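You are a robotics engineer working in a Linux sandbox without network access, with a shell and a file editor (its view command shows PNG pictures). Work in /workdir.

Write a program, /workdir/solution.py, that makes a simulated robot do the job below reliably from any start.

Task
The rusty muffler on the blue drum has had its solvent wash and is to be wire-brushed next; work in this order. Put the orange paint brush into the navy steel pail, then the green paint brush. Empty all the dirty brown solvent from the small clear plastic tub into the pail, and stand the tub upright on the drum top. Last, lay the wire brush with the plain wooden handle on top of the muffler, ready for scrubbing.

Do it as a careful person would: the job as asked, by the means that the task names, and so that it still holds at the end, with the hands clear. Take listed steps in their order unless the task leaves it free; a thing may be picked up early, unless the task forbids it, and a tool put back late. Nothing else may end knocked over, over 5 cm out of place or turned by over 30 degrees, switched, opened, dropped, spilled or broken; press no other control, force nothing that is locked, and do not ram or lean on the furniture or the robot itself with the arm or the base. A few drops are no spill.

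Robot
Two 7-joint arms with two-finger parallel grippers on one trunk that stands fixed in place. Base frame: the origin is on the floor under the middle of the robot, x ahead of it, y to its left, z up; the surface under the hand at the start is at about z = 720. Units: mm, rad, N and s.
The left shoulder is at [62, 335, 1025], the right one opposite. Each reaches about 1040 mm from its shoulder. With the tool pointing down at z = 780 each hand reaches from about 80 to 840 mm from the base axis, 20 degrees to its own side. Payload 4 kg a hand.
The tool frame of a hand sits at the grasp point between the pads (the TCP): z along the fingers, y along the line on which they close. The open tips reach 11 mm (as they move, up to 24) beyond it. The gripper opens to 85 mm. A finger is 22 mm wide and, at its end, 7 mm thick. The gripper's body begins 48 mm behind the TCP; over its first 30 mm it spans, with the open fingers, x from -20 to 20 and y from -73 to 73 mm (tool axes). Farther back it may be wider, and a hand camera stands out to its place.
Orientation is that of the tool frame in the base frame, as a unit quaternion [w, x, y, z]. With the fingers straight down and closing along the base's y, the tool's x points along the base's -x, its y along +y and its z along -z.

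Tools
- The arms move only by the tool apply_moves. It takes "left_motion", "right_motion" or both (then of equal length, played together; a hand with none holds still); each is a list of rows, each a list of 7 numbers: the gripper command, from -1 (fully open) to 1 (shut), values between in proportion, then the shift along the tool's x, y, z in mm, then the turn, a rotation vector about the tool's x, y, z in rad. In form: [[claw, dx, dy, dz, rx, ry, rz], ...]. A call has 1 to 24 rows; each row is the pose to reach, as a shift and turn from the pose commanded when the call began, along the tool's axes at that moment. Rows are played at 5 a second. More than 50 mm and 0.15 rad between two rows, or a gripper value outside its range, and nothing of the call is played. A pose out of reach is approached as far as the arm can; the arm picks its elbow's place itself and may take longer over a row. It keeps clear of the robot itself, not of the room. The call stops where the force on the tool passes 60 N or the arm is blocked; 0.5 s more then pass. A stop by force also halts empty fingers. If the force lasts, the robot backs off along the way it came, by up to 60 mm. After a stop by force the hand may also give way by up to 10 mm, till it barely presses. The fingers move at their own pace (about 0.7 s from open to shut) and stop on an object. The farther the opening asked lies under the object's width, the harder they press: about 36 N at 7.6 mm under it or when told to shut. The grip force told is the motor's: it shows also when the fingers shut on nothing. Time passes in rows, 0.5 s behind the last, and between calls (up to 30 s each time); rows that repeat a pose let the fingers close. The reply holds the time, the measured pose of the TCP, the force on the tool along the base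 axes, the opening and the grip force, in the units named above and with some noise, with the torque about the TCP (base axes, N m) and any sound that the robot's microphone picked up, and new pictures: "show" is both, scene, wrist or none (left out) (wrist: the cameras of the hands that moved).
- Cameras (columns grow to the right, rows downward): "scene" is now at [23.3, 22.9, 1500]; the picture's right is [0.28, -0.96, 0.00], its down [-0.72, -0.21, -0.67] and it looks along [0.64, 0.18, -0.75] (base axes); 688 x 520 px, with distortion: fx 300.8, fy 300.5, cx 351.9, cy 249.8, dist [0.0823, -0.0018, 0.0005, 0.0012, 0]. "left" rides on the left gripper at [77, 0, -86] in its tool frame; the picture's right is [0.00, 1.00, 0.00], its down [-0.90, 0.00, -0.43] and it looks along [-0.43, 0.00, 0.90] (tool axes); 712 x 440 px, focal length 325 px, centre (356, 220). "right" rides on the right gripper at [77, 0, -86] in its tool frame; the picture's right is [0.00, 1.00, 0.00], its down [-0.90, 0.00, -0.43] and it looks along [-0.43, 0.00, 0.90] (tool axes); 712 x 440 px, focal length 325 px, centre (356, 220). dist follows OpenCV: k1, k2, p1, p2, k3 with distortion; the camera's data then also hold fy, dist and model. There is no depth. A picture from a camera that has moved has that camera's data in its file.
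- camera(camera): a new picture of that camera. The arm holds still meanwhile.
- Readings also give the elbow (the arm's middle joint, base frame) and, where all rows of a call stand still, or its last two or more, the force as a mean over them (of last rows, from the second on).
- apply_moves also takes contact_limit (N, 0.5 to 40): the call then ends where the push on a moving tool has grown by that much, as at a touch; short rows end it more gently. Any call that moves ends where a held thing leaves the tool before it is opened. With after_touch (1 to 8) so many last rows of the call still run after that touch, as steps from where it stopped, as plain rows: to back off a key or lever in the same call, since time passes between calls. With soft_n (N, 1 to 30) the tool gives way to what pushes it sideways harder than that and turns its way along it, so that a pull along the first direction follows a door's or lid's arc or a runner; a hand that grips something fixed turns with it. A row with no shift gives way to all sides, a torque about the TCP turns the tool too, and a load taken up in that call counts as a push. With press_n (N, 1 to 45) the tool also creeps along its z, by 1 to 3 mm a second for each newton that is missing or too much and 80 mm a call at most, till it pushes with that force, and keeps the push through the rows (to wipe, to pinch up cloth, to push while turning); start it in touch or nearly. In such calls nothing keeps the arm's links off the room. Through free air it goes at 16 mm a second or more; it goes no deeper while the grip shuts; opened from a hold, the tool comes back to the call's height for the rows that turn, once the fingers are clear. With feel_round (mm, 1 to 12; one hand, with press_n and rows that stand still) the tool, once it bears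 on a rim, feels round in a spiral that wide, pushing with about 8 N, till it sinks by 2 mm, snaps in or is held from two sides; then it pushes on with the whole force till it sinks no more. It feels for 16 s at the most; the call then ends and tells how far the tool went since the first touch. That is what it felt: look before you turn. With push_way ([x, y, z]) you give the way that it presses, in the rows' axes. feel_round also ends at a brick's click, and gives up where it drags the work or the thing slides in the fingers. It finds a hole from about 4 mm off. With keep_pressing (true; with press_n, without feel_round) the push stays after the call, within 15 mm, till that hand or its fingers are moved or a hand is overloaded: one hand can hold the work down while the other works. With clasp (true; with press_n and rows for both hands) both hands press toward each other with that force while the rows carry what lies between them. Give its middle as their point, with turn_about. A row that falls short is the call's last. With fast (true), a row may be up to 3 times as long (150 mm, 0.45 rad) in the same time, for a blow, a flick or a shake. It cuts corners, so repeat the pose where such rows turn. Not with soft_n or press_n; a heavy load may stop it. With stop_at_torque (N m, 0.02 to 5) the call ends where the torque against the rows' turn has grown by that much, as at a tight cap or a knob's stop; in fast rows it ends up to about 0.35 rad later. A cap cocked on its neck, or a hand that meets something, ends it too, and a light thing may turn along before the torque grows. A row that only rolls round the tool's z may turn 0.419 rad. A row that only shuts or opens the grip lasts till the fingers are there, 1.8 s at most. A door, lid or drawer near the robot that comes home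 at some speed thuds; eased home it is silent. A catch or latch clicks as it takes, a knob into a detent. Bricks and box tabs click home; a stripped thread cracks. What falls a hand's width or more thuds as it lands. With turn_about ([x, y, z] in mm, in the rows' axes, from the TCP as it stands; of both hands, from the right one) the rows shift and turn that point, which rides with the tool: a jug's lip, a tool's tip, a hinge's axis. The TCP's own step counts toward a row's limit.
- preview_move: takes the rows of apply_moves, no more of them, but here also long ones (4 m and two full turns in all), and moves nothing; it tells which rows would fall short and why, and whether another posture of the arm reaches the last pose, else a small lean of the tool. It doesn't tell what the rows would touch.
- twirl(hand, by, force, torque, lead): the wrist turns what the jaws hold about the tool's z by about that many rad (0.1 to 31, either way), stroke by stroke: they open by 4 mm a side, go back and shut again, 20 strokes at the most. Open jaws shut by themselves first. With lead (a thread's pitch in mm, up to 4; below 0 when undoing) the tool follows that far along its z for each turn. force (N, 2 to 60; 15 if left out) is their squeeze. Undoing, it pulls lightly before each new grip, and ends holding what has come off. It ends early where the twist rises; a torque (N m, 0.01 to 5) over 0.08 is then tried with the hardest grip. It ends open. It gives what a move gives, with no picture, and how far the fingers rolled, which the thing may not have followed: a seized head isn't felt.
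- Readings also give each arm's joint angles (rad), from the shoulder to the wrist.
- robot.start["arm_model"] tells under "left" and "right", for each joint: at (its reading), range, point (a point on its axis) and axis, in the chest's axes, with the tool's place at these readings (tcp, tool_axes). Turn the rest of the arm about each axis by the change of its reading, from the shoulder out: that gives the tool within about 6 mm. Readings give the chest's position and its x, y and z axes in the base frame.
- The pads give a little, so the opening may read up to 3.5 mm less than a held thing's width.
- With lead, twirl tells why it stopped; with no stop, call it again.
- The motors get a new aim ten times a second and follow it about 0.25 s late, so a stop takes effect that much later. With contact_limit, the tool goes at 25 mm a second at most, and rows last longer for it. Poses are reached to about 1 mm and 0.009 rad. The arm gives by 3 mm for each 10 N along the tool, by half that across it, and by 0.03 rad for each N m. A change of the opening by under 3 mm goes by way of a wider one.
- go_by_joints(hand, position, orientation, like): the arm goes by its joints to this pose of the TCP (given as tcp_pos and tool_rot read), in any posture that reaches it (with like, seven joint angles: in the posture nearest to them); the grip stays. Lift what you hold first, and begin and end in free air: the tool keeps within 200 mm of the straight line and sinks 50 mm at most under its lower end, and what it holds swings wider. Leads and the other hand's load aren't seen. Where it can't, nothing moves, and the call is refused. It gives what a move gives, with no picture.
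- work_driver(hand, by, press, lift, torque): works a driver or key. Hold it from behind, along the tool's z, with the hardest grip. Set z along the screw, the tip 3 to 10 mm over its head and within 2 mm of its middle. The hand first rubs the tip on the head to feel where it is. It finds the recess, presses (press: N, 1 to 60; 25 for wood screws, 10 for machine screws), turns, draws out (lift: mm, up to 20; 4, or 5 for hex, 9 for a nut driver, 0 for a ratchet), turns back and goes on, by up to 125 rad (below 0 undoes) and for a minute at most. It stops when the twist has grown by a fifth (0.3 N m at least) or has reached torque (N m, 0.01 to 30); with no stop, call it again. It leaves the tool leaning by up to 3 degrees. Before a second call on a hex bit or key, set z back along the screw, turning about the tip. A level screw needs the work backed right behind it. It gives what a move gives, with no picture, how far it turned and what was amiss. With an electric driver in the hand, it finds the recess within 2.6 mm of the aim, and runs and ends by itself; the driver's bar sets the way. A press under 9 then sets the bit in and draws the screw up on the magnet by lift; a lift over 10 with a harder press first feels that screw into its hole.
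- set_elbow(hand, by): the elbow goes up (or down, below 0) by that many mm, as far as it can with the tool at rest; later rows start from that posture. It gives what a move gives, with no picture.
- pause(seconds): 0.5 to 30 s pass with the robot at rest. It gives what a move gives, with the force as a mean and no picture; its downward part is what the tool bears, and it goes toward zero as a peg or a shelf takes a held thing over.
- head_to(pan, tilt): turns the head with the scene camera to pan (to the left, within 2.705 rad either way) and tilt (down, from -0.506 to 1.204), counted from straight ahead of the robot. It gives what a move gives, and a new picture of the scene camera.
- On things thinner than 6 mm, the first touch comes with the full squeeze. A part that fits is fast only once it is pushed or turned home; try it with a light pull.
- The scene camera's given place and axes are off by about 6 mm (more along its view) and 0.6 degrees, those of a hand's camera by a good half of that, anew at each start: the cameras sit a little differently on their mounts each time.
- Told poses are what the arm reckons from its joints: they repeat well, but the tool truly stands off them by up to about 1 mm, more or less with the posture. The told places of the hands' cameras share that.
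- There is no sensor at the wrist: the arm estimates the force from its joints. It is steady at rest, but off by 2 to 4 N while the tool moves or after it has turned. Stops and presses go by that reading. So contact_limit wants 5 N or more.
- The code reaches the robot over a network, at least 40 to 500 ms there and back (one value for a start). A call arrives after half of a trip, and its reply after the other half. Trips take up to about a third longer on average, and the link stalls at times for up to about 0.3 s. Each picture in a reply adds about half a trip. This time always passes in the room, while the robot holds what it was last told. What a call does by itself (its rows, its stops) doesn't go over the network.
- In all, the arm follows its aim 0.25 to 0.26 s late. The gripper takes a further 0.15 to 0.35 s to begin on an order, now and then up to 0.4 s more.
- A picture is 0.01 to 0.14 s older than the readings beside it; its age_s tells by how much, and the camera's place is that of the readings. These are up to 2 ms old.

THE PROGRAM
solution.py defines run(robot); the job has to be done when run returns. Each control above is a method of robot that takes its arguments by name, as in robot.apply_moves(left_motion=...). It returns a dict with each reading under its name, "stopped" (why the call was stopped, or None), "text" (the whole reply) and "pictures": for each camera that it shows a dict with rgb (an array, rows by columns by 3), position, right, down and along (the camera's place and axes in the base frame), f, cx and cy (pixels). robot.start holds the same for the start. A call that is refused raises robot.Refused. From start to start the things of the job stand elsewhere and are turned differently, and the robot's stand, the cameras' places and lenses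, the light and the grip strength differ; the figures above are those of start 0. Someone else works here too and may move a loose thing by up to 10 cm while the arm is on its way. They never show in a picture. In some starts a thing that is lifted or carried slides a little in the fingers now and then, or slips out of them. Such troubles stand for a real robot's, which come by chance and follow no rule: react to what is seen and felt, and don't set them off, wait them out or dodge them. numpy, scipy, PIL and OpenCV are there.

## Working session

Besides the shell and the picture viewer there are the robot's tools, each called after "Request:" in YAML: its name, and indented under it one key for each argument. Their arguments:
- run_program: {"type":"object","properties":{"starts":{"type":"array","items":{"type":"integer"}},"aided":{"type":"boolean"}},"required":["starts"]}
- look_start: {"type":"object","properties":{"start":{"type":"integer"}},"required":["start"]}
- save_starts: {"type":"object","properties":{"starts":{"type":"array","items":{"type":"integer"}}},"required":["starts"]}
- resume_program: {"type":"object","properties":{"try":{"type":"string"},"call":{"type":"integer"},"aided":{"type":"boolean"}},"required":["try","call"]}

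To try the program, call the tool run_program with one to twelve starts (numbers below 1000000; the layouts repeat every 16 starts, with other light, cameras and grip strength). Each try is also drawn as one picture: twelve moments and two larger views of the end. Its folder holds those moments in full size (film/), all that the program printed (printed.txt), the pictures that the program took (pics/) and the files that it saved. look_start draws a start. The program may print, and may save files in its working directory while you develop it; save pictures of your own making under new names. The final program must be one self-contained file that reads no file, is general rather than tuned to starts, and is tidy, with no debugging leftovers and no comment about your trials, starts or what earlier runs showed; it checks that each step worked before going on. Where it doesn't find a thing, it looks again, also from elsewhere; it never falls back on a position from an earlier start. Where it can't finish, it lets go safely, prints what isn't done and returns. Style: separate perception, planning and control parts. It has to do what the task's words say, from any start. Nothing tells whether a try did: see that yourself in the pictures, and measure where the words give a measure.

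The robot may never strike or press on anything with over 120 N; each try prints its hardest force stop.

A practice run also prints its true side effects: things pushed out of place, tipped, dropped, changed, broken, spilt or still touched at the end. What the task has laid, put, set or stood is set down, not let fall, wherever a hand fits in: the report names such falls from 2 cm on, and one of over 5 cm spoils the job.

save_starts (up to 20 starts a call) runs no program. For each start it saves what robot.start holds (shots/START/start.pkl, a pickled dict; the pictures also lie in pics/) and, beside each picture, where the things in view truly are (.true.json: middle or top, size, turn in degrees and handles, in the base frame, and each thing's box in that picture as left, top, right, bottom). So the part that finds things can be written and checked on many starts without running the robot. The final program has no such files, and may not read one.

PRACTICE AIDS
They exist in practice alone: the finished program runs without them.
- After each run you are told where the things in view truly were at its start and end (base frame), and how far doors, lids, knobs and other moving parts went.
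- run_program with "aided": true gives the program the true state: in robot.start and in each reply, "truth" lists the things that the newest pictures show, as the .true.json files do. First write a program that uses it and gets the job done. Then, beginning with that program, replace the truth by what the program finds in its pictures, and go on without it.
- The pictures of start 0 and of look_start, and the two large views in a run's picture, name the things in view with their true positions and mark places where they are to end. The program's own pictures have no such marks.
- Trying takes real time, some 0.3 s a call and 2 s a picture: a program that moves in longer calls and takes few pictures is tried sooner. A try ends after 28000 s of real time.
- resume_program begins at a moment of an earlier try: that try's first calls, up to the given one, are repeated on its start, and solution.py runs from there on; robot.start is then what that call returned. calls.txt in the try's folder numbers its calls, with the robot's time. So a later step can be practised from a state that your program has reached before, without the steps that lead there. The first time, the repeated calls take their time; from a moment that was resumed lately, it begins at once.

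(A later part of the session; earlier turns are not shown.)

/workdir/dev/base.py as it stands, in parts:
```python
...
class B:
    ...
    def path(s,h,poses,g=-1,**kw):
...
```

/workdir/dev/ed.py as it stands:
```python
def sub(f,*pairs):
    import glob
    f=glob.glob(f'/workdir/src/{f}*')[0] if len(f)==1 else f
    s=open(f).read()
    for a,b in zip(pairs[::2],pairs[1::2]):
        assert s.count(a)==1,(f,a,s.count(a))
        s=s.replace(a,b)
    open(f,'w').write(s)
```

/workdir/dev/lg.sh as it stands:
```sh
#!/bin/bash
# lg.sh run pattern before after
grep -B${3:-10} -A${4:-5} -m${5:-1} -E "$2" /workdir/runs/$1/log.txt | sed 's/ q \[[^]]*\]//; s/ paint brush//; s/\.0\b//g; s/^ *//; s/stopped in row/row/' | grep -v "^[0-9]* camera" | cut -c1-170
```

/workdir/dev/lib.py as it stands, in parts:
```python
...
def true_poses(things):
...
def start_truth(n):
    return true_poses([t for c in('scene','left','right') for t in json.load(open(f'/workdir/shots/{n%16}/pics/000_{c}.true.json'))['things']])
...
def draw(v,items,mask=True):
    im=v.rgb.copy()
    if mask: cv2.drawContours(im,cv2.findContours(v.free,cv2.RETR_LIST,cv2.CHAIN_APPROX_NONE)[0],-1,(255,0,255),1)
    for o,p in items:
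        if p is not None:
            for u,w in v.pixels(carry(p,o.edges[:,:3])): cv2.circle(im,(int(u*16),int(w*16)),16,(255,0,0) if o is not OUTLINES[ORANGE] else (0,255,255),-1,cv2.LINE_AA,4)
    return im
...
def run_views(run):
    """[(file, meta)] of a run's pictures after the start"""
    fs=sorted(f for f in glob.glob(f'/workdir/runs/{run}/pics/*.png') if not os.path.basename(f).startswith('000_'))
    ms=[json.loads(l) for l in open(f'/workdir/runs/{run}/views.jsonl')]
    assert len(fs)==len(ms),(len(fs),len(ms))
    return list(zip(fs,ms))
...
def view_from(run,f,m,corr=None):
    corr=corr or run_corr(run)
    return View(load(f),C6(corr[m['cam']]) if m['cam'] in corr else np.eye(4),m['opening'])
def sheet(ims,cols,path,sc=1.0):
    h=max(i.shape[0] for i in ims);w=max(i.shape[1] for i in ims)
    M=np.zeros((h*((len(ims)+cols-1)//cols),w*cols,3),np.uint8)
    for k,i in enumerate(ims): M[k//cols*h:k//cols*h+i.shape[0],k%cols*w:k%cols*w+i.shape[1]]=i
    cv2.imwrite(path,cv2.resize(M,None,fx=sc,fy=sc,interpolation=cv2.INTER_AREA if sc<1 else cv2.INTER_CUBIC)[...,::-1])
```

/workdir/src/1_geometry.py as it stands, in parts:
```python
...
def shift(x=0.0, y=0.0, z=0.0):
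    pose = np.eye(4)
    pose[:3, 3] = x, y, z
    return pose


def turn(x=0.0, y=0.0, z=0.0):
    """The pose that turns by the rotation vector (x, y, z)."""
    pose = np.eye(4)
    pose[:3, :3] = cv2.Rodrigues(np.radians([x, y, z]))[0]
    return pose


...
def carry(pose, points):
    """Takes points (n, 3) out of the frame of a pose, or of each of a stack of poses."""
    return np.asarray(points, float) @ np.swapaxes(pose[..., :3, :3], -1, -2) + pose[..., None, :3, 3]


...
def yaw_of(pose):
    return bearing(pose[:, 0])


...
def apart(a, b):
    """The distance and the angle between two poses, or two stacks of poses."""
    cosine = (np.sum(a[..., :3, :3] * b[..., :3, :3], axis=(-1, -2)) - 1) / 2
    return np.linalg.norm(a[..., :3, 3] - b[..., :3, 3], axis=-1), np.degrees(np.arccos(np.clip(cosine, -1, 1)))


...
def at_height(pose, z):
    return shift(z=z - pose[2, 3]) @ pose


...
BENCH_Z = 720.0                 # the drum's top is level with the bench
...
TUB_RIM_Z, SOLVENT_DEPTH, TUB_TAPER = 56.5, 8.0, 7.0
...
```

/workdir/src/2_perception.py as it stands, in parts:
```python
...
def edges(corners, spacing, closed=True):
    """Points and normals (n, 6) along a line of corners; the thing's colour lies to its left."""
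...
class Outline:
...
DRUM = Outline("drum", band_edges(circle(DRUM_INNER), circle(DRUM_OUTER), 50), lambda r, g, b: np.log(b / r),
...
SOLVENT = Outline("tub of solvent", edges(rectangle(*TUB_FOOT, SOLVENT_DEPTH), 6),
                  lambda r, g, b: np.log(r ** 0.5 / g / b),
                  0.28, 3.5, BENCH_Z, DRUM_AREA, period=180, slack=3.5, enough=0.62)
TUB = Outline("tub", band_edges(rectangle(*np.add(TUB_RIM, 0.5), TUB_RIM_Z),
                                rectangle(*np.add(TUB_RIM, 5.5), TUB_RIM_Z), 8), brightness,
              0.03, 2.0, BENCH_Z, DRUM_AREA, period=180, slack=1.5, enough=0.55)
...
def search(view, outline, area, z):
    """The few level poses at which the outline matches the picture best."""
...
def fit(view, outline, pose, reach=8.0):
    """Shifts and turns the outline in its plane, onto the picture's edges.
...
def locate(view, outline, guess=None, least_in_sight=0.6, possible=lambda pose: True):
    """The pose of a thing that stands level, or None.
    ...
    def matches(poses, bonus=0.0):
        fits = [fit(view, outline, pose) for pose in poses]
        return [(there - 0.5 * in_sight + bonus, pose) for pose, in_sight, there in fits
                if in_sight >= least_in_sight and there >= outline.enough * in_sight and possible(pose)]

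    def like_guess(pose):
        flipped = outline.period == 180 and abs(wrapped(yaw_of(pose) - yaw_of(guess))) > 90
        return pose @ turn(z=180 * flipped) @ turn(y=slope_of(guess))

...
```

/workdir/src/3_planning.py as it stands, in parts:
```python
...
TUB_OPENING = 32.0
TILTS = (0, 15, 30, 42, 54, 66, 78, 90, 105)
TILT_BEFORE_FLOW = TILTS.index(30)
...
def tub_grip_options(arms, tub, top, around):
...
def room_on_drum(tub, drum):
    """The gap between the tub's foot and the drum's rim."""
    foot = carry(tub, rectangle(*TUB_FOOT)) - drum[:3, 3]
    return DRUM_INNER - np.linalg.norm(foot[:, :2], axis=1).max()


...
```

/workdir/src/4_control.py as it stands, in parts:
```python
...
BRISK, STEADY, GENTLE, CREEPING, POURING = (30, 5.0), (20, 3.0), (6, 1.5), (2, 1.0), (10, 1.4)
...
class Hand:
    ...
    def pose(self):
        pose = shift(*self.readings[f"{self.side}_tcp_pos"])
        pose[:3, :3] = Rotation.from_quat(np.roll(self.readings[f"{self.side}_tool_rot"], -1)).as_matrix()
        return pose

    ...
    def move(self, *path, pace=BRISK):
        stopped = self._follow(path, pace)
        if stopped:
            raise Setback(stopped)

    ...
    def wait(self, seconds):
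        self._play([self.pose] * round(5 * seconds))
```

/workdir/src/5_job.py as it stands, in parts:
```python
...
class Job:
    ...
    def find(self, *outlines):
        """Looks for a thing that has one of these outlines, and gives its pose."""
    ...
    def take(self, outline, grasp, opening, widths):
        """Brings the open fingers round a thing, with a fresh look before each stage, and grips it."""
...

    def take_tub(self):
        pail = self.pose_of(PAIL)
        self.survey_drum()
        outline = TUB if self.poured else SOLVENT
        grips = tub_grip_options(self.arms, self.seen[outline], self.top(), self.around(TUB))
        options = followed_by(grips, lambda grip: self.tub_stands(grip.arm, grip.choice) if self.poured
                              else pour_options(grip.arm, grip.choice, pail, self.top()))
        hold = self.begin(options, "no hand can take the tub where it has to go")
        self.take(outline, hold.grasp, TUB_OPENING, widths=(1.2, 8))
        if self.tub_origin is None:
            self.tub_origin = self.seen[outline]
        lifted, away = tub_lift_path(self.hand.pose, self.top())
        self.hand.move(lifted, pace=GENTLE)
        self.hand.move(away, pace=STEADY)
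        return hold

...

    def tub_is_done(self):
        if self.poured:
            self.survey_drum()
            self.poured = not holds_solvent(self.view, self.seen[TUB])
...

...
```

Request:
run_program:
  starts: [16,18,21]
  aided: true

```text
start 16: the program ran to its end; ended at 405 s after 194 calls; force stops 0; side effects: none; picture: runs/015_start16/film.png
truly, at the start (base frame, mm): orange paint brush middle [550.0, -14.0, 726.0], turned -90.0 degrees; navy steel pail middle [411.0, 376.0, 795.0], turned -142.0 degrees; green paint brush middle [414.0, -25.0, 726.0], turned -126.0 degrees; clear plastic tub middle [926.0, -115.0, 749.0], turned -89.0 degrees; wooden wire brush middle [757.0, -110.0, 738.0], turned 62.0 degrees; rusty muffler middle [919.0, 136.0, 767.0], turned -66.0 degrees
truly, at the end (base frame, mm): orange paint brush middle [550.0, -14.0, 726.0], turned -90.0 degrees; navy steel pail middle [411.0, 376.0, 795.0], turned -142.0 degrees; green paint brush middle [414.0, -25.0, 726.0], turned -126.0 degrees; clear plastic tub middle [946.0, -124.0, 757.0], turned -89.0 degrees; wooden wire brush middle [757.0, -110.0, 738.0], turned 62.0 degrees; rusty muffler middle [919.0, 136.0, 767.0], turned -66.0 degrees
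Trying again: dropped on purpose.
Trying again: the tub isn't where it was.
Trying again: the tub isn't where it was.
Trying again: the tub isn't where it was.
Trying again: the tub isn't where it was.
Trying again: the tub isn't where it was.
Trying again: the tub isn't where it was.
Trying again: the tub isn't where it was.
Stopped: the tub isn't where it was. Not done: empty the tub into the pail and stand it on the drum; lay the wire brush on the muffler.

start 18: the program ran to its end; ended at 502 s after 210 calls; force stops 0; side effects: none; picture: runs/015_start18/film.png
truly, at the start (base frame, mm): orange paint brush middle [507.0, -112.0, 726.0], turned 107.0 degrees; navy steel pail middle [372.0, 306.0, 795.0], turned 171.0 degrees; green paint brush middle [340.0, -88.0, 726.0], turned -81.0 degrees; clear plastic tub middle [876.0, -165.0, 749.0], turned -89.0 degrees; wooden wire brush middle [707.0, -160.0, 738.0], turned 62.0 degrees; rusty muffler middle [869.0, 86.0, 767.0], turned -66.0 degrees
truly, at the end (base frame, mm): orange paint brush middle [507.0, -112.0, 726.0], turned 107.0 degrees; navy steel pail middle [372.0, 306.0, 795.0], turned 171.0 degrees; green paint brush middle [340.0, -88.0, 726.0], turned -81.0 degrees; clear plastic tub middle [899.0, -180.0, 757.0], turned -90.0 degrees; wooden wire brush middle [707.0, -160.0, 738.0], turned 62.0 degrees; rusty muffler middle [869.0, 86.0, 767.0], turned -66.0 degrees
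Trying again: dropped on purpose.
Trying again: the tub isn't where it was.
Trying again: the tub isn't where it was.
Trying again: the tub isn't where it was.
Trying again: the tub isn't where it was.
Trying again: the tub isn't where it was.
Trying again: the tub isn't where it was.
Trying again: the tub isn't where it was.
Stopped: the tub isn't where it was. Not done: empty the tub into the pail and stand it on the drum; lay the wire brush on the muffler.

start 21: the program ran to its end; ended at 486 s after 210 calls; force stops 0; side effects: none; picture: runs/015_start21/film.png
truly, at the start (base frame, mm): orange paint brush middle [517.0, -15.0, 726.0], turned -107.0 degrees; navy steel pail middle [466.0, 328.0, 795.0], turned -33.0 degrees; green paint brush middle [416.0, -83.0, 726.0], turned -99.0 degrees; clear plastic tub middle [926.0, -114.0, 749.0], turned -89.0 degrees; wooden wire brush middle [757.0, -110.0, 738.0], turned 62.0 degrees; rusty muffler middle [919.0, 136.0, 767.0], turned -66.0 degrees
truly, at the end (base frame, mm): orange paint brush middle [517.0, -15.0, 726.0], turned -107.0 degrees; navy steel pail middle [466.0, 328.0, 795.0], turned -33.0 degrees; green paint brush middle [416.0, -83.0, 726.0], turned -99.0 degrees; clear plastic tub middle [944.0, -123.0, 757.0], turned -89.0 degrees; wooden wire brush middle [757.0, -110.0, 738.0], turned 62.0 degrees; rusty muffler middle [919.0, 136.0, 767.0], turned -66.0 degrees
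Trying again: dropped on purpose.
Trying again: the tub isn't where it was.
Trying again: the tub isn't where it was.
Trying again: the tub isn't where it was.
Trying again: the tub isn't where it was.
Trying again: the tub isn't where it was.
Trying again: the tub isn't where it was.
Trying again: the tub isn't where it was.
Stopped: the tub isn't where it was. Not done: empty the tub into the pail and stand it on the drum; lay the wire brush on the muffler.
```

```bash
cd /workdir && for n in 16 18; do dev/lg.sh 015_start$n "on purpose" 2 70 | grep -E "T clear|locate tub|isn't" | sed 's/ [0-9.]*s$//; s/> locate//; s/ slope -0//' | head -12 | tr '\n' ';'; echo; done; cat > /tmp/a.py <<'E'
import sys; sys.path.insert(0,'/workdir/dev')
from lib import *
ims=[]
for run in ('015_start16','015_start18'):
    f,m=[(f,m) for f,m in run_views(run) if 'take' in m['where']][3]; v=view_from(run,f,m)
    T=true_poses([t for t in m['truth'] if 'yaw' in t]); p,i,t=fit(v,TUB,T[TUB]); print(i,t)
    ims.append(draw(v,[(TUB,p)],0)[40:340,130:530])
sheet(ims,2,'/tmp/m.png',1.4)
E
python3 /tmp/a.py
```

```text
T clear plastic tub [946, -124, 757] -89 9 [719, 795]   in hand [-27, -47, 35];T clear plastic tub [946, -124, 757] -89 10 [719, 795] ; tub None 0.36/1.00; tub None; tub of solvent None 0.06/1.00; tub of solvent None; tub [946.3 -120.1 720 yaw 0.9] 0.78/1.00; tub None 0.45/1.00; tub None; tub of solvent None 0.18/1.00; tub of solvent None; tub [946.3 -119.5 720 yaw 1.1] 0.73/1.00;
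T clear plastic tub [899, -180, 757] -90 11 [719, 796]   in hand [-26, -43, 36]; tub None 0.34/1.00; tub None; tub of solvent None 0.11/1.00; tub of solvent None; tub [900.2 -177.8 720 yaw -1.7] 0.66/1.00; tub None 0.54/1.00; tub None; tub of solvent None 0.11/1.00; tub of solvent None; tub [900.5 -178.2 720 yaw -1.2] 0.67/1.00; tub None 0.32/0.78;
0.75 0.40714285714285714
0.7785714285714286 0.37142857142857144
```

View /tmp/m.png

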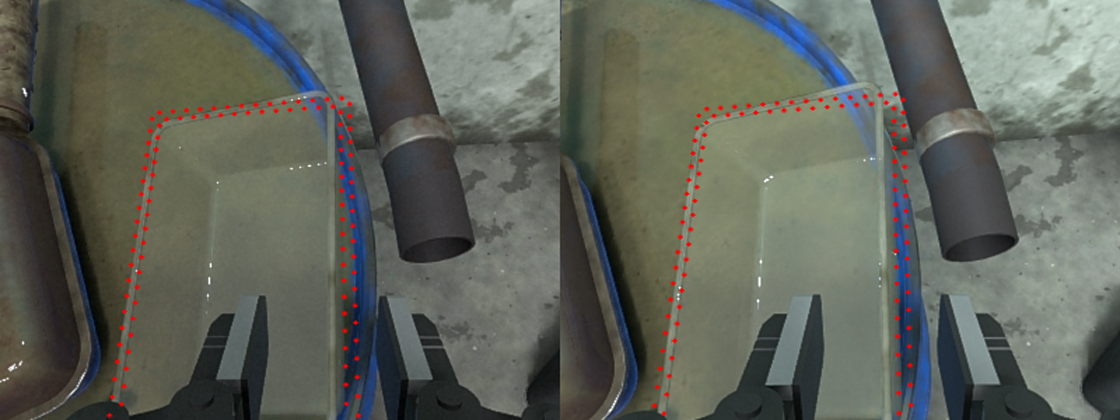

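```bash
cd /workdir && cat > dev/an2.py <<'E'
import re,sys,glob,json,numpy as np
for f in sorted(sum((glob.glob(f'runs/{p}/log.txt') for p in sys.argv[1:]),[])):
    op=85; h0=None; ev=[]; last=''
    for l in open(f):
        m=re.match(r'(\d+) ([\d.]+) [LR] \S+ (\[.*?\]) op (\S+)',l)
        if m: t=float(m[2]); op=float(m[4])
        m=re.match(r'\s+T (\w+)',l)
        if m: last=m[1]
        if 'slipped' in l: ev.append('OUT:'+last)
        m=re.search(r'T clear.*in hand (\[.*\])',l)
        if m and 1<op<5:
            h=np.array(json.loads(m[1]))
            if h0 is None: h0=hp=h; t0=t
            if np.linalg.norm(h-hp)>2.5: ev.append(f'{t-t0:.0f}s:{np.linalg.norm(h-h0):.0f}'); hp=h
    if ev: print(f.split('/')[1].replace('_start','/'),*ev,end='; ')
E
python3 dev/an2.py '009_*' '013_*' '014_*' '015_*'
```

```text
009/10 OUT:orange 4s:4 10s:9 62s:18; 009/11 OUT:green 64s:5; 009/3 OUT:green 18s:4 60s:6; 009/4 13s:7 38s:10 60s:16; 009/5 67s:8 OUT:wooden; 009/6 42s:7 65s:10; 009/9 11s:4 41s:5 49s:16; 013/14 10s:4 52s:16 61s:14; 013/19 OUT:orange 6s:6 13s:8 22s:11 32s:14 48s:25; 013/20 OUT:green OUT:green 46s:7; 013/23 36s:3 45s:0; 014/18 71s:5 95s:10; 014/19 66s:3 90s:9 102s:15; 015/18 6s:4 43s:6; 
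```

```bash
cd /workdir && cat > dev/t27.py <<'E'
from lib import *
from dataclasses import replace
P=[shift(z=TUB_RIM_Z+8)@turn(x=a)@shift(z=-TUB_RIM_Z) for a in(-10,10)]
O=[replace(TUB,edges=np.c_[carry(p,TUB.edges[:,:3]),TUB.edges[:,3:]]) for p in P]
for run in ('015_start16','015_start18','015_start21','013_start16','013_start20','013_start23'):
    out=[]; tub=None; k=0
    for f,m in run_views(run):
        w=m['where']; tt=[t for t in m['truth'] or [] if 'tub' in t['name']]
        if not tt or not ('take_tub' in w or 'tub_is_done' in w): continue
        if run<'015' or tt[0]['tilt']>5:
            k+=1
            if k>7: break
            v=view_from(run,f,m); g=shift(-15,10)@at_height(true_poses(tt)[TUB],720) if 'take' not in w else at_height(true_poses(tt)[TUB],720)@shift(0,5*(run>'015'))
            r=[]
            for o in [TUB]+O:
                p=locate(v,replace(o,enough=.1),g,.2); _,i,t=fit(v,o,p); r.append(f'{t/i*100:.0f}')
            out.append(('c' if 'take' in w else 'v')+'/'.join(r))
    print(run,*out)
E
python3 dev/t27.py
```

```text
Traceback (most recent call last):
ValueError: not enough values to unpack (expected 2, got 0)

During handling of the above exception, another exception occurred:

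Traceback (most recent call last):
  File "/workdir/dev/t27.py", line 16, in <module>
    p=locate(v,replace(o,enough=.1),g,.2); _,i,t=fit(v,o,p); r.append(f'{t/i*100:.0f}')
                                                 ~~~^^^^^^^
  File "<string>", line 356, in fit
  File "<string>", line 44, in inverse
numpy.linalg.LinAlgError: 0-dimensional array given. Array must be at least two-dimensional
```

```bash
cd /workdir && sed -i 's/_,i,t=fit(v,o,p); r/_,i,t=fit(v,o,p) if p is not None else (0,1,0); r/' dev/t27.py && python3 dev/t27.py 2>&1 | tail -7
```

```text
015_start16 v46/65/39 v78/84/70 v0/0/0 v46/63/43 v73/82/53 c47/79/39 v47/62/43
015_start18 v49/62/49 v65/72/56 v0/0/0 v54/59/51 v67/71/63 c32/77/41 v52/61/52
015_start21 v54/61/43 v77/86/69 v0/0/0 v49/66/42 v74/84/59 c36/75/41 v42/64/43
013_start16 v71/52/49 c89/60/56 c89/44/52 c90/48/51 v79/61/69
013_start20 v80/50/71 c86/52/56 c92/57/53 c92/38/53 v85/62/75
013_start23 v81/51/72 c83/52/56 c89/42/55 c87/54/60 v83/66/77
```

```bash
cd /workdir && python3 - <<'E'
import sys; sys.path.insert(0,'dev')
from ed import sub
sub('2','''    flank: float = 0.0          # the height of its sides, which show from aslant
''','''    flank: float = 0.0          # the height of its sides, which show from aslant
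    leans: tuple = ()           # how it may lean, as poses in the frame that it has when level
''','''period=180, slack=1.5, enough=0.55)''','''period=180, slack=1.5, enough=0.55,
              leans=tuple(shift(z=TUB_RIM_Z + 8) @ turn(x=roll) @ shift(z=-TUB_RIM_Z) for roll in (-10, 10)))''',
'''    """The pose of a thing that stands level, or None.
''','''    """The pose of a thing, or None.
''',
'''        x, y, z = guess[:3, 3]
        nearby = search(view, outline, (x - 130, x + 130, y - 130, y + 130), z)
        found = matches([guess], bonus=0.1) + matches(map(like_guess, nearby))
''','''        x, y, z = guess[:3, 3]
        area = x - 130, x + 130, y - 130, y + 130
        nearby = [like_guess(pose) for pose in search(view, outline, area, outline.z if outline.leans else z)]
        found = (matches([guess], bonus=0.1) + matches(nearby)
                 + matches([pose @ lean for pose, lean in product(nearby, outline.leans)], bonus=-0.03))
''')
sub('5','outline not in (SOLVENT, TUB) or','outline is not TUB or','self.find(TUB, SOLVENT)','self.find(TUB)',
'''        outline = TUB if self.poured else SOLVENT
        grips = tub_grip_options(self.arms, self.seen[outline],''','''        grips = tub_grip_options(self.arms, self.seen[TUB],''',
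'''        self.take(outline, hold.grasp, TUB_OPENING, widths=(1.2, 8))
        if self.tub_origin is None:
            self.tub_origin = self.seen[outline]
''','''        self.take(TUB, hold.grasp, TUB_OPENING, widths=(1.2, 8))
''','''        self.tub_origin = None
''','','self.tub_origin, hold.grasp','self.seen[TUB], hold.grasp',
'''        return self.poured and room_on_drum(self.seen[TUB], self.seen[DRUM]) > 2''',
'''        return self.poured and stands_upright(self.seen[TUB]) and room_on_drum(self.seen[TUB], self.seen[DRUM]) > -2''',
'''        hand.move(*path[:TILT_BEFORE_FLOW + 1], pace=STEADY)
        hand.move(*path[TILT_BEFORE_FLOW:-1], pace=POURING)
        hand.move(path[-1], pace=STEADY)
''','''        hand.move(*path[:FLOW_BEGINS + 1], pace=STEADY)
        hand.move(*path[FLOW_BEGINS:FLOW_ENDS + 1], pace=POURING)
        hand.move(*path[FLOW_ENDS:], pace=STEADY)
''','hand.wait(2.4)','hand.wait(1.6)')
sub('3','TILT_BEFORE_FLOW = TILTS.index(30)','FLOW_BEGINS, FLOW_ENDS = TILTS.index(30), TILTS.index(78)',
'''    bite = 11.5
    for quarter, side, pitch, along in product(range(4), (-1, 1), (45, 35, 52), (-5, -25)):''',
'''    bites = {45: 15.0, 35: 18.0, 52: 10.0}      # for each pitch, how far under the rim the TCP can get
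    for quarter, side, pitch, along in product(range(4), (-1, 1), bites, (-5, -25)):''','shift(z=-bite)','shift(z=-bites[pitch])',
'''        stand = shift(x, y) @ origin
''','''        stand = shift(*origin[:2, 3] + (x, y), BENCH_Z) @ turn(z=yaw_of(origin))
''')
sub('1','''def wrapped(''','''def stands_upright(pose):
    return pose[2, 2] > np.cos(np.radians(4))


def wrapped(''')
sub('4','(10, 1.4)','(10, 1.6)')
E
cat > dev/t28.py <<'E'
from lib import *
from multiprocessing import Pool
def test(run):
    n=int(run.split('start')[1]); T=start_truth(n); out=[]; tub=T[TUB]; rng=np.random.default_rng(n); first=True
    for f,m in run_views(run):
        w=m['where']; tub=true_poses([t for t in m['truth'] or [] if 'yaw' in t]).get(TUB,tub)
        if m['cam']!='right' or not ('take_tub' in w or 'tub_is_done' in w): continue
        v=view_from(run,f,m); close='view_of' not in w
        if fit(v,TUB,tub)[1]<(.2 if close else .7) or abs(tub[2,3]-720)>1.5: continue
        p=locate(v,TUB,None if first else tub@shift(*rng.normal(0,3,2))@turn(z=rng.normal(0,1)),.2); first=False
        if p is None: print('MISS',f); continue
        _,i,t=fit(v,TUB,p); out.append((close,t/i,apart(p,tub)[0],stands_upright(p),i))
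    return out
cv2.setNumThreads(1)
runs=[os.path.basename(r) for p in sys.argv[1:] for r in sorted(glob.glob('runs/'+p)) if not r.endswith('013_start18')]
with Pool(2) as P: R=np.array(sum(P.map(test,runs),[]),float)
for c in (0,1): x=R[R[:,0]==c]; print(c,len(x),np.percentile(x[:,1],(0,5,50)).round(2).tolist(),np.percentile(x[:,2],(50,95,100)).round(1).tolist(),'leaning',(x[:,3]==0).sum(),x[:,4].min())
E
python3 dev/t28.py '009_*' '013_*' '014_*' 2>&1 | tail -8
```

```text
0 103 [0.64, 0.71, 0.81] [1.5, 3.0, 4.0] leaning 0 0.7857142857142857
1 108 [0.81, 0.83, 0.88] [1.4, 3.5, 4.4] leaning 0 0.2714285714285714
```

```bash
cd /workdir && wc -l src/*.py && cat dev/build.sh && cat src/1_geometry.py
```

```text
  183 src/1_geometry.py
  321 src/2_perception.py
  426 src/3_planning.py
  161 src/4_control.py
  346 src/5_job.py
 1437 total
#!/bin/bash
cd /workdir; cat src/*.py > solution.py; [ "$1" = clean ] || cat dev/trace.py >> solution.py; python3 -m py_compile solution.py && wc -l solution.py
"""Puts the paint brushes into the pail, empties the tub into it and lays the wire brush on the muffler.

Lengths are in mm and angles in degrees (joint angles in rad). A pose is a 4 x 4 matrix in the
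base frame, and a grasp is the tool's pose in the frame of the thing that it holds.
"""
from contextlib import suppress
from dataclasses import dataclass, field
from functools import partial
from itertools import combinations, product

import cv2
import numpy as np
from scipy.ndimage import map_coordinates
from scipy.optimize import least_squares
from scipy.spatial.transform import Rotation


class Failure(Exception):
    """A step can't be finished."""


class Setback(Failure):
    """An attempt went wrong, and another one may work."""


# ======================================================================================
# Geometry
# ======================================================================================

def shift(x=0.0, y=0.0, z=0.0):
    pose = np.eye(4)
    pose[:3, 3] = x, y, z
    return pose


def turn(x=0.0, y=0.0, z=0.0):
    """The pose that turns by the rotation vector (x, y, z)."""
    pose = np.eye(4)
    pose[:3, :3] = cv2.Rodrigues(np.radians([x, y, z]))[0]
    return pose


def inverse(pose):
    return np.linalg.inv(pose)


def carry(pose, points):
    """Takes points (n, 3) out of the frame of a pose, or of each of a stack of poses."""
    return np.asarray(points, float) @ np.swapaxes(pose[..., :3, :3], -1, -2) + pose[..., None, :3, 3]


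def bearing(vector):
    return np.degrees(np.arctan2(vector[1], vector[0]))


def yaw_of(pose):
    return bearing(pose[:, 0])


def slope_of(pose):
    """How steeply the x axis points down."""
    return np.degrees(np.arctan2(-pose[2, 0], np.hypot(*pose[:2, 0])))


def stands_upright(pose):
    return pose[2, 2] > np.cos(np.radians(4))


def wrapped(angle, period=360.0):
    return (angle + period / 2) % period - period / 2


def apart(a, b):
    """The distance and the angle between two poses, or two stacks of poses."""
    cosine = (np.sum(a[..., :3, :3] * b[..., :3, :3], axis=(-1, -2)) - 1) / 2
    return np.linalg.norm(a[..., :3, 3] - b[..., :3, 3], axis=-1), np.degrees(np.arccos(np.clip(cosine, -1, 1)))


def close_to(a, b, distance, angle):
    gap, twist = apart(a, b)
    return gap <= distance and twist <= angle


def blend(a, b, share):
    """The pose, or stack of poses, that lies this share of the straight way from a to b."""
    twist = Rotation.from_matrix(np.swapaxes(a[..., :3, :3], -1, -2) @ b[..., :3, :3]).as_rotvec()
    pose = a + share * (b - a)
    pose[..., :3, :3] = a[..., :3, :3] @ Rotation.from_rotvec(share * twist).as_matrix()
    return pose


def at_height(pose, z):
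    return shift(z=z - pose[2, 3]) @ pose


def circle(radius, count=48):
    angles = np.linspace(0, 2 * np.pi, count, endpoint=False)
    return np.c_[radius * np.cos(angles), radius * np.sin(angles), np.zeros(count)]


def rectangle(half_x, half_y, z=0.0):
    return np.array([[half_x, -half_y, z], [half_x, half_y, z], [-half_x, half_y, z], [-half_x, -half_y, z]])


# ======================================================================================
# The things and the hand
# ======================================================================================

BENCH_Z = 720.0                 # the drum's top is level with the bench
BENCH_AREA = (200, 720, -380, 680)
DRUM_AREA = (550, 1250, -400, 500)

# The frames of the pail and of the drum lie in the middle of their rims.
PAIL_RIM_Z, PAIL_DEPTH = 869.0, 147.0
PAIL_INNER, PAIL_OUTER = 92.0, 100.0
DRUM_RIM_Z = 733.0
DRUM_INNER, DRUM_OUTER = 277.0, 293.0

# The tub's frame lies in the middle of its foot, with x along its length.
TUB_FOOT, TUB_RIM = (78.0, 46.5), (82.5, 51.0)
TUB_RIM_Z, SOLVENT_DEPTH, TUB_TAPER = 56.5, 8.0, 7.0

# The muffler's frame lies in the middle of its box, with x away from the bent pipe.
MUFFLER_HALF, MUFFLER_TOP = (93.0, 103.0, 34.5), 29.0
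MUFFLER_PIPE = np.array([[-100, 3, 12], [-160, -3, 12], [-190, 12, 12], [-204, 45, 13],
                         [-198, 80, 14], [-170, 110, 15], [-50, 147, 18], [100, 194, 20]], float)  # x, y, radius

# The wire brush's frame lies in the middle of its wood, with x toward its head. A profile is (x, half width).
WIRE_BALANCE = 33.0
WIRE_TOP_PROFILE = ((-120, 8), (-113, 13), (-70, 13.5), (-35, 12), (0, 15), (115, 15), (121, 10))
WIRE_SIDE_PROFILE = ((-120, 6), (-113, 7), (115, 7), (121, 6))


@dataclass(frozen=True)
class PaintBrush:
    """Its frame lies in the middle of the handle's neck, with x toward the bristles."""
    name: str
    profile: tuple              # (x, half width) along the coloured handle
    belly: float                # x of the handle's thickest part
    foot: float                 # x of the bristles' end

    def over_floor(self, off_wall, lift, slope):
        """Its pose in the pail's frame, with the bristles' end this far off the wall and the floor."""
        return (shift(PAIL_INNER - off_wall, 0, lift - PAIL_DEPTH) @ turn(y=slope)
                @ shift(-self.foot, 0, BRUSH_HALF_THICKNESS))

    def rest(self):
        """Its pose when it spans the pail, with the handle on the wall or the rim. There it has no room to slide."""
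        play = 5
        span = 2 * (PAIL_INNER - play)
        slope = min(np.arccos(span / (self.foot - self.profile[0][0])), np.arctan2(PAIL_DEPTH + 4, span))
        return self.over_floor(play, 1, np.degrees(slope))

    def spheres(self):
        xs, widths = np.array(self.profile).T
        return np.array([(x, side * (np.interp(x, xs, widths) - 7), 0, 7)
                         for x in np.linspace(xs[0] + 7, self.foot - 7, 18) for side in (-1, 0, 1)])


BRUSH_HALF_THICKNESS = 6.0
ORANGE = PaintBrush("orange paint brush", ((-80.5, 2), (-73, 7), (-58, 11), (-42, 12), (-10, 8), (12, 8), (24, 14.5),
                                           (38, 15)), -42.0, 107.0)
GREEN = PaintBrush("green paint brush", ((-115.5, 2.5), (-105, 8), (-85, 12.5), (-55, 14), (-5, 9.5), (18, 9.5),
                                         (42, 23), (59, 23.5)), -55.0, 127.0)

FINGER_HALF_WIDTH = 11.0
PINCH_DEPTH = 23.5              # how far the nearly shut fingers reach beyond the TCP
CAMERA_MOUNT = shift(77, 0, -86) @ turn(y=-25.5) @ turn(z=90)


def finger_reach(opening):
    return float(np.interp(opening, (0, 30, 50, 70, 85), (24, 23, 20.5, 16, 11)))


def hand_spheres(opening):
    """Spheres (x, y, z, radius) that cover the fingers, the camera and the wrist, in the tool frame."""
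    half = opening / 2
    side = np.array([[0, half + 2, finger_reach(opening) - 11, 12], [0, half + 5, -10, 13], [0, half + 10, -32, 19],
                     [0, half / 2 + 30, -57, 28], [0, 42, -80, 33], [55, 22, -165, 32]])
    middle = [[0, 0, -75, 30], [0, 0, -110, 42], [80, 0, -95, 26]] + [[0, 0, -z, 48] for z in (160, 210, 260, 310)]
    return np.vstack([side, side * [1, -1, 1, 1], middle])
```

```bash
cd /workdir && cat src/2_perception.py
```

```text
# ======================================================================================
# Perception
# ======================================================================================

class View:
    """A picture with its camera. Give a hand's opening, and its fingers are masked out."""

    def __init__(self, picture, correction=np.eye(4), opening=None):
        self.told = np.eye(4)
        self.told[:3] = np.array([picture[key] for key in ("right", "down", "along", "position")], float).T
        self.pose = self.told @ correction
        self.focal = np.array([picture["f"], picture.get("fy", picture["f"])])
        self.centre = np.array([picture["cx"], picture["cy"]]) - 0.5
        self.distortion = picture.get("dist", np.zeros(5))
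        self.rgb = np.asarray(picture["rgb"], np.uint8)
        self.smooth = (cv2.GaussianBlur(self.rgb.astype(np.float32), (0, 0), 0.8) + 10) / 255
        self.free = np.ones(self.rgb.shape[:2], np.uint8)
        if opening is not None:
            self._mask_fingers(opening)

    def _mask_fingers(self, opening):
        half, reach = opening / 2, finger_reach(opening)
        boxes = [((-11, 11), (half, half + 8), (reach - 38, reach)),
                 ((-19, 19), (half, half + 24), (-48, reach - 38)),
                 ((-20, 20), (half, 73), (-75, reach - 58)),
                 ((-20, 20), (0, 73), (-75, -50))]
        tool = self.told @ inverse(CAMERA_MOUNT)
        for box, side in product(boxes, (1, -1)):
            corners = self.pixels(carry(tool, np.array(list(product(*box))) * [1, side, 1]))
            cv2.fillConvexPoly(self.free, cv2.convexHull(corners.astype(np.int32)), 0)
        self.free = cv2.erode(self.free, np.ones((21, 21), np.uint8))

    def pixels(self, points):
        local = (points - self.pose[:3, 3]) @ self.pose[:3, :3]
        x, y = np.moveaxis(np.clip(local[..., :2] / np.maximum(local[..., 2:], 1e-6), -3, 3), -1, 0)
        k1, k2, p1, p2, k3 = self.distortion
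        r = x * x + y * y
        radial = 1 + r * (k1 + r * (k2 + r * k3))
        bent = [x * radial + 2 * p1 * x * y + p2 * (r + 2 * x * x), y * radial + 2 * p2 * x * y + p1 * (r + 2 * y * y)]
        return np.stack(bent, -1) * self.focal + self.centre

    def shade(self, colour):
        """How much each pixel has of a colour, which is a function of red, green and blue."""
        return np.where(self.free > 0, colour(*np.moveaxis(self.smooth, -1, 0)), np.nan)

    def sample(self, image, points):
        """The image's values where these points show; NaN where they are out of sight."""
        return map_coordinates(image, np.moveaxis(self.pixels(points), -1, 0)[::-1], order=1, cval=np.nan)

    def pixel_size(self, point):
        return np.linalg.norm(point - self.pose[:3, 3]) / self.focal[0]


def edges(corners, spacing, closed=True):
    """Points and normals (n, 6) along a line of corners; the thing's colour lies to its left."""
    corners = np.asarray(corners, float)
    found = []
    for a, b in zip(corners, np.roll(corners, -1, 0) if closed else corners[1:]):
        length = np.linalg.norm((b - a)[:2])
        count = max(1, round(length / spacing))
        normal = np.array([b[1] - a[1], a[0] - b[0], 0]) / length
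        found += [np.r_[a + (b - a) * (k + 0.5) / count, normal] for k in range(count)]
    return np.array(found)


def profile_edges(profile, z, spacing):
    return edges([(x, -w, z) for x, w in profile] + [(x, w, z) for x, w in profile[::-1]], spacing)


def stick_edges(profile):
    """The edges of a long, plain thing. They lie closer at its ends, which alone tell where it lies lengthwise."""
    ends = [edges([(x, -np.sign(x) * width, 0), (x, np.sign(x) * width, 0)], 3, closed=False)
            for x, width in (profile[0], profile[-1])]
    return np.vstack([profile_edges(profile, 0, 6), *ends])


def band_edges(inner, outer, spacing):
    return np.vstack([edges(outer, spacing), edges(inner[::-1], spacing)])


def muffler_edges():
    line = MUFFLER_PIPE * [1, 1, 0]
    right = np.cross(np.gradient(line, axis=0), [0, 0, 1])
    right *= MUFFLER_PIPE[:, 2:] / np.linalg.norm(right, axis=1, keepdims=True)
    return np.vstack([edges(rectangle(*MUFFLER_HALF[:2]), 14), edges(line + right, 18, closed=False),
                      edges((line - right)[::-1], 18, closed=False)])


@dataclass(frozen=True, eq=False, repr=False)
class Outline:
    """How a thing is known: by edges across which a colour drops."""
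    name: str
    edges: np.ndarray
    colour: object
    contrast: float             # the least drop that counts as an edge
    depth: float                # how far to either side of an edge the colour is taken
    z: float                    # the height of its frame as it stands
    area: tuple                 # where to search: x from, x to, y from, y to
    period: float = 360.0       # it looks the same after this turn; 0 if it is round
    slack: float = 2.5          # how far an edge may lie off the outline
    enough: float = 0.8         # the share of the edges in sight that has to be there
    flank: float = 0.0          # the height of its sides, which show from aslant
    leans: tuple = ()           # how it may lean, as poses in the frame that it has when level


def brightness(r, g, b):
    return np.log(r * g * b) / 3


def pale_wood(r, g, b):
    return np.log(r * g / b ** 1.3)


OUTLINES = {
    ORANGE: Outline(ORANGE.name, profile_edges(ORANGE.profile, 2, 4),
                    lambda r, g, b: np.maximum(np.minimum(r - b, 2 * (r - g)), 0.04),
                    0.06, 3.5, BENCH_Z + BRUSH_HALF_THICKNESS, BENCH_AREA),
    GREEN: Outline(GREEN.name, profile_edges(GREEN.profile, 2, 5),
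                   lambda r, g, b: np.maximum(1.3 * (g - np.maximum(r, b)), 0.04),
                   0.06, 3.5, BENCH_Z + BRUSH_HALF_THICKNESS, BENCH_AREA),
}
PAIL = Outline("pail", band_edges(circle(PAIL_INNER), circle(PAIL_OUTER), 20), lambda r, g, b: np.log(r ** 1.5 / b),
               0.12, 3.0, PAIL_RIM_Z, BENCH_AREA, period=0, enough=0.6)
DRUM = Outline("drum", band_edges(circle(DRUM_INNER), circle(DRUM_OUTER), 50), lambda r, g, b: np.log(b / r),
               0.12, 6.0, DRUM_RIM_Z, DRUM_AREA, period=0, slack=5, enough=0.4)
SOLVENT = Outline("tub of solvent", edges(rectangle(*TUB_FOOT, SOLVENT_DEPTH), 6),
                  lambda r, g, b: np.log(r ** 0.5 / g / b),
                  0.28, 3.5, BENCH_Z, DRUM_AREA, period=180, slack=3.5, enough=0.62)
TUB = Outline("tub", band_edges(rectangle(*np.add(TUB_RIM, 0.5), TUB_RIM_Z),
                                rectangle(*np.add(TUB_RIM, 5.5), TUB_RIM_Z), 8), brightness,
              0.03, 2.0, BENCH_Z, DRUM_AREA, period=180, slack=1.5, enough=0.55,
              leans=tuple(shift(z=TUB_RIM_Z + 8) @ turn(x=roll) @ shift(z=-TUB_RIM_Z) for roll in (-10, 10)))
WIRE_BRUSH = Outline("wire brush", stick_edges(WIRE_TOP_PROFILE), pale_wood,
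                     0.18, 4.0, BENCH_Z + 28, DRUM_AREA, enough=0.72, flank=9)
WIRE_BRUSH_ON_SIDE = Outline("toppled wire brush", stick_edges(WIRE_SIDE_PROFILE), pale_wood,
                             0.18, 4.0, BENCH_Z + 15, DRUM_AREA, period=180, enough=0.72, flank=16)
WIRE_OUTLINES = WIRE_BRUSH, WIRE_BRUSH_ON_SIDE
MUFFLER = Outline("muffler", muffler_edges(), lambda r, g, b: np.log(r * b / g ** 2),
                  0.05, 8.0, BENCH_Z + MUFFLER_HALF[2], DRUM_AREA, slack=8, enough=0.68)

SEARCH_CELL = 3.0


def search(view, outline, area, z):
    """The few level poses at which the outline matches the picture best."""
    points, normals = outline.edges[:, :3], outline.edges[:, 3:]
    size = np.linalg.norm(points[:, :2], axis=1).max()
    depth = max(outline.depth, SEARCH_CELL)
    border = int((size + depth) / SEARCH_CELL) + 2
    xs, ys = (low + SEARCH_CELL * np.arange(-border, (high - low) // SEARCH_CELL + border)
              for low, high in (area[:2], area[2:]))
    plane = np.stack(np.broadcast_arrays(xs[:, None], ys[None], z + points[:, 2].mean()), -1)
    top = view.sample(view.shade(outline.colour), plane).astype(np.float32) / (2 * outline.contrast)
    rows, columns = len(xs) - 2 * border, len(ys) - 2 * border
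    peaks = []
    for yaw in np.arange(0, outline.period or 1, np.degrees(2.5 * depth / size)):
        cells = [np.rint(carry(turn(z=yaw), points + side * depth * normals)[:, :2] / SEARCH_CELL).astype(int) + border
                 for side in (-1, 1)]
        score = np.zeros((rows, columns), np.float32)
        for (i, j), (k, m) in zip(*cells):
            drop = top[i:i + rows, j:j + columns] - top[k:k + rows, m:m + columns]
            score += np.clip(cv2.patchNaNs(drop, 0), -1, 1)
        i, j = np.unravel_index(score.argmax(), score.shape)
        peaks.append((score[i, j], shift(xs[i + border], ys[j + border], z) @ turn(z=yaw)))
    best = []
    for _, pose in sorted(peaks, key=lambda peak: -peak[0]):
        if not any(close_to(pose, other, 20, 20) for other in best):
            best.append(pose)
    return best[:3]


def fit(view, outline, pose, reach=8.0):
    """Shifts and turns the outline in its plane, onto the picture's edges.

    Gives its pose, the share of its edges that are in sight and the share that are there.
    """
    image = view.shade(outline.colour)
    points, normals = outline.edges[:, :3], outline.edges[:, 3:]
    facing_away = np.sum((points - carry(inverse(pose), view.pose[None, :3, 3])) * normals, axis=1)
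    points = points + np.outer(np.sign(facing_away), [0, 0, outline.flank / 2])
    tangents = np.cross([0, 0, 1], normals)
    pixel = view.pixel_size(pose[:3, 3])
    slack = outline.slack + 0.7 * pixel
    stride = max(outline.depth, 2.2 * pixel) / 8
    kernel = np.sin(np.linspace(-np.pi, np.pi, 25))
    kernel /= np.abs(kernel).sum() / 2
    for span in (slack + reach, slack + reach, slack + reach / 2, 2 * slack, 2 * slack):
        count = int(span / stride) + 1
        offsets = stride * np.arange(-count - 12, count + 13)
        across = view.sample(image, carry(pose, points[:, None] + offsets[:, None] * normals[:, None]))
        drops = -np.lib.stride_tricks.sliding_window_view(across, len(kernel), axis=1) @ kernel
        in_sight = np.isfinite(drops[:, count])
        drops = np.nan_to_num(drops, nan=-1.0)
        miss = stride * (drops.argmax(1) - count)
        strong = in_sight & (drops.max(1) > outline.contrast)
        sheets = np.cross(tangents, points - carry(inverse(pose), view.pose[None, :3, 3]))
        sheets /= np.linalg.norm(sheets, axis=1, keepdims=True)
        errors = miss * np.sum(sheets * normals, axis=1)
        slopes = np.c_[sheets[:, :2], np.radians(np.cross(points, sheets)[:, 2])]
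        step = np.zeros(3)
        for scale in (span, span / 2, span / 4, slack / 2):
            weighted = slopes.T * strong / (1 + ((errors - slopes @ step) / scale) ** 2)
            step = np.linalg.solve(weighted @ slopes + 0.3 * np.eye(3), weighted @ errors)
        pose = pose @ shift(*step[:2]) @ turn(z=step[2])
    return pose, in_sight.mean(), np.mean(strong & (np.abs(miss) <= slack))


def locate(view, outline, guess=None, least_in_sight=0.6, possible=lambda pose: True):
    """The pose of a thing, or None.

    With a guess, it is sought nearby at that height and slope, and another place has to match clearly better.
    """
    def matches(poses, bonus=0.0):
        fits = [fit(view, outline, pose) for pose in poses]
        return [(there - 0.5 * in_sight + bonus, pose) for pose, in_sight, there in fits
                if in_sight >= least_in_sight and there >= outline.enough * in_sight and possible(pose)]

    def like_guess(pose):
        flipped = outline.period == 180 and abs(wrapped(yaw_of(pose) - yaw_of(guess))) > 90
        return pose @ turn(z=180 * flipped) @ turn(y=slope_of(guess))

    if guess is None:
        found = matches(search(view, outline, outline.area, outline.z))
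    else:
        x, y, z = guess[:3, 3]
        area = x - 130, x + 130, y - 130, y + 130
        nearby = [like_guess(pose) for pose in search(view, outline, area, outline.z if outline.leans else z)]
        found = (matches([guess], bonus=0.1) + matches(nearby)
                 + matches([pose @ lean for pose, lean in product(nearby, outline.leans)], bonus=-0.03))
    return max(found, key=lambda match: match[0])[1] if found else None


def holds_solvent(view, tub):
    _, in_sight, there = fit(view, SOLVENT, tub)
    return there > SOLVENT.enough * in_sight


def locate_wire_brush(view, guess):
    """The outline that the wire brush shows and its pose, or two Nones."""
    for outline in WIRE_OUTLINES:
        pose = locate(view, outline, guess)
        if pose is not None:
            return outline, pose
    return None, None


def triangulated(views, poses):
    """The pose of a long thing with its true height and slope, from where it seems to lie in two views."""
    eyes = np.array([view.pose[:3, 3] for view in views])
    sheets = np.array([np.cross(pose[:3, 0], pose[:3, 3] - eye) for pose, eye in zip(poses, eyes)])
    along, middle = poses[0][:3, 0], poses[0][:3, 3]
    middle, ahead = (np.linalg.solve([*sheets, along], [*np.sum(sheets * eyes, axis=1), along @ middle + step])
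                     for step in (0, 1))
    axis = (ahead - middle) / np.linalg.norm(ahead - middle)
    return shift(*middle) @ turn(z=bearing(axis)) @ turn(y=-np.degrees(np.arcsin(axis[2])))


def heading_in_pail(view, brush, pail):
    """Which way the bristles of a brush in the pail point, or None if its handle doesn't show in there."""
    coloured = (np.nan_to_num(view.shade(OUTLINES[brush].colour)) > 0.13).astype(float)
    cell = 2.0
    grid = np.array([(x, y, -30) for x, y in product(np.arange(-PAIL_INNER, PAIL_INNER, cell), repeat=2)
                     if np.hypot(x, y) < PAIL_INNER - 8])
    if np.nansum(view.sample(coloured, carry(pail, grid))) * cell ** 2 < 350:
        return None
    handle = carry(brush.rest(), OUTLINES[brush].edges[:, :3] * [1, 0.5, 0])
    return max(range(0, 360, 3),
               key=lambda heading: np.nansum(view.sample(coloured, carry(pail @ turn(z=heading), handle))))


def bench_texture(view, grid):
    """The fine pattern of the bench at the points of a grid, evened out in contrast; NaN where it is out of sight."""
    grey = view.sample(view.shade(brightness), grid).astype(np.float32)
    fine = grey - cv2.blur(cv2.patchNaNs(grey.copy(), 0), (11, 11))
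    fine[cv2.dilate(np.isnan(grey).astype(np.uint8), np.ones((11, 11), np.uint8)) > 0] = np.nan
    return np.tanh(fine / 0.05)


def bench_matches(views):
    """For patches of the bench that show in two views: both cameras' poses, and the rays in their own axes."""
    cell, half, reach = 1.5, 14, 14
    xs, ys = np.arange(*BENCH_AREA[:2], cell), np.arange(*BENCH_AREA[2:], cell)
    grid = np.stack(np.broadcast_arrays(xs[:, None], ys[None], BENCH_Z), -1)
    border = half + reach
    places = list(product(*(range(border, len(axis) - border, half) for axis in (xs, ys))))
    poses, rays = [], []
    for (a, first), (b, second) in combinations([(view, bench_texture(view, grid)) for view in views], 2):
        for i, j in places:
            patch = np.s_[i - half:i + half + 1, j - half:j + half + 1]
            if np.isnan(first[patch] + second[patch]).any():
                continue
            window = np.nan_to_num(second[i - border:i + border + 1, j - border:j + border + 1])
            likeness = cv2.matchTemplate(window, first[patch], cv2.TM_CCOEFF_NORMED)
            k, m = np.unravel_index(likeness.argmax(), likeness.shape)
            if likeness[k, m] > 0.5 and 0 < min(k, m) and max(k, m) < 2 * reach:
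                before, peak, after = np.array([likeness[k - 1:k + 2, m], likeness[k, m - 1:m + 2]]).T
                offset = np.array([k, m]) - reach + (after - before) / (4 * peak - 2 * (before + after) + 1e-9)
                poses.append([a.pose, b.pose])
                rays.append([carry(inverse(a.pose), [grid[i, j]]),
                             carry(inverse(b.pose), [grid[i, j] + np.r_[cell * offset, 0]])])
    return np.reshape(poses, (-1, 2, 4, 4)), np.reshape(rays, (-1, 2, 3))


def mount_correction(views):
    """How a hand's camera sits off its told pose, or None: rays to the same patch have to meet on the bench."""
    def misses(change):
        cameras = poses @ shift(*change[:3]) @ turn(*change[3:])
        ways = np.einsum("nkij,nkj->nki", cameras[..., :3, :3], rays)
        hits = cameras[..., :2, 3] + ways[..., :2] * (BENCH_Z - cameras[..., 2, 3:]) / ways[..., 2:]
        return np.r_[np.diff(hits, axis=1).ravel(), change / usual]

    poses, rays = bench_matches(views)
    if len(poses) < 40:
        return None
    usual = np.array([4, 4, 4, 0.4, 0.4, 0.4])
    change = np.zeros(6)
    for scale in (4, 1.5, 0.5):
        change = least_squares(misses, change, x_scale=usual, loss="cauchy", f_scale=scale).x
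    return shift(*change[:3]) @ turn(*change[3:])
```

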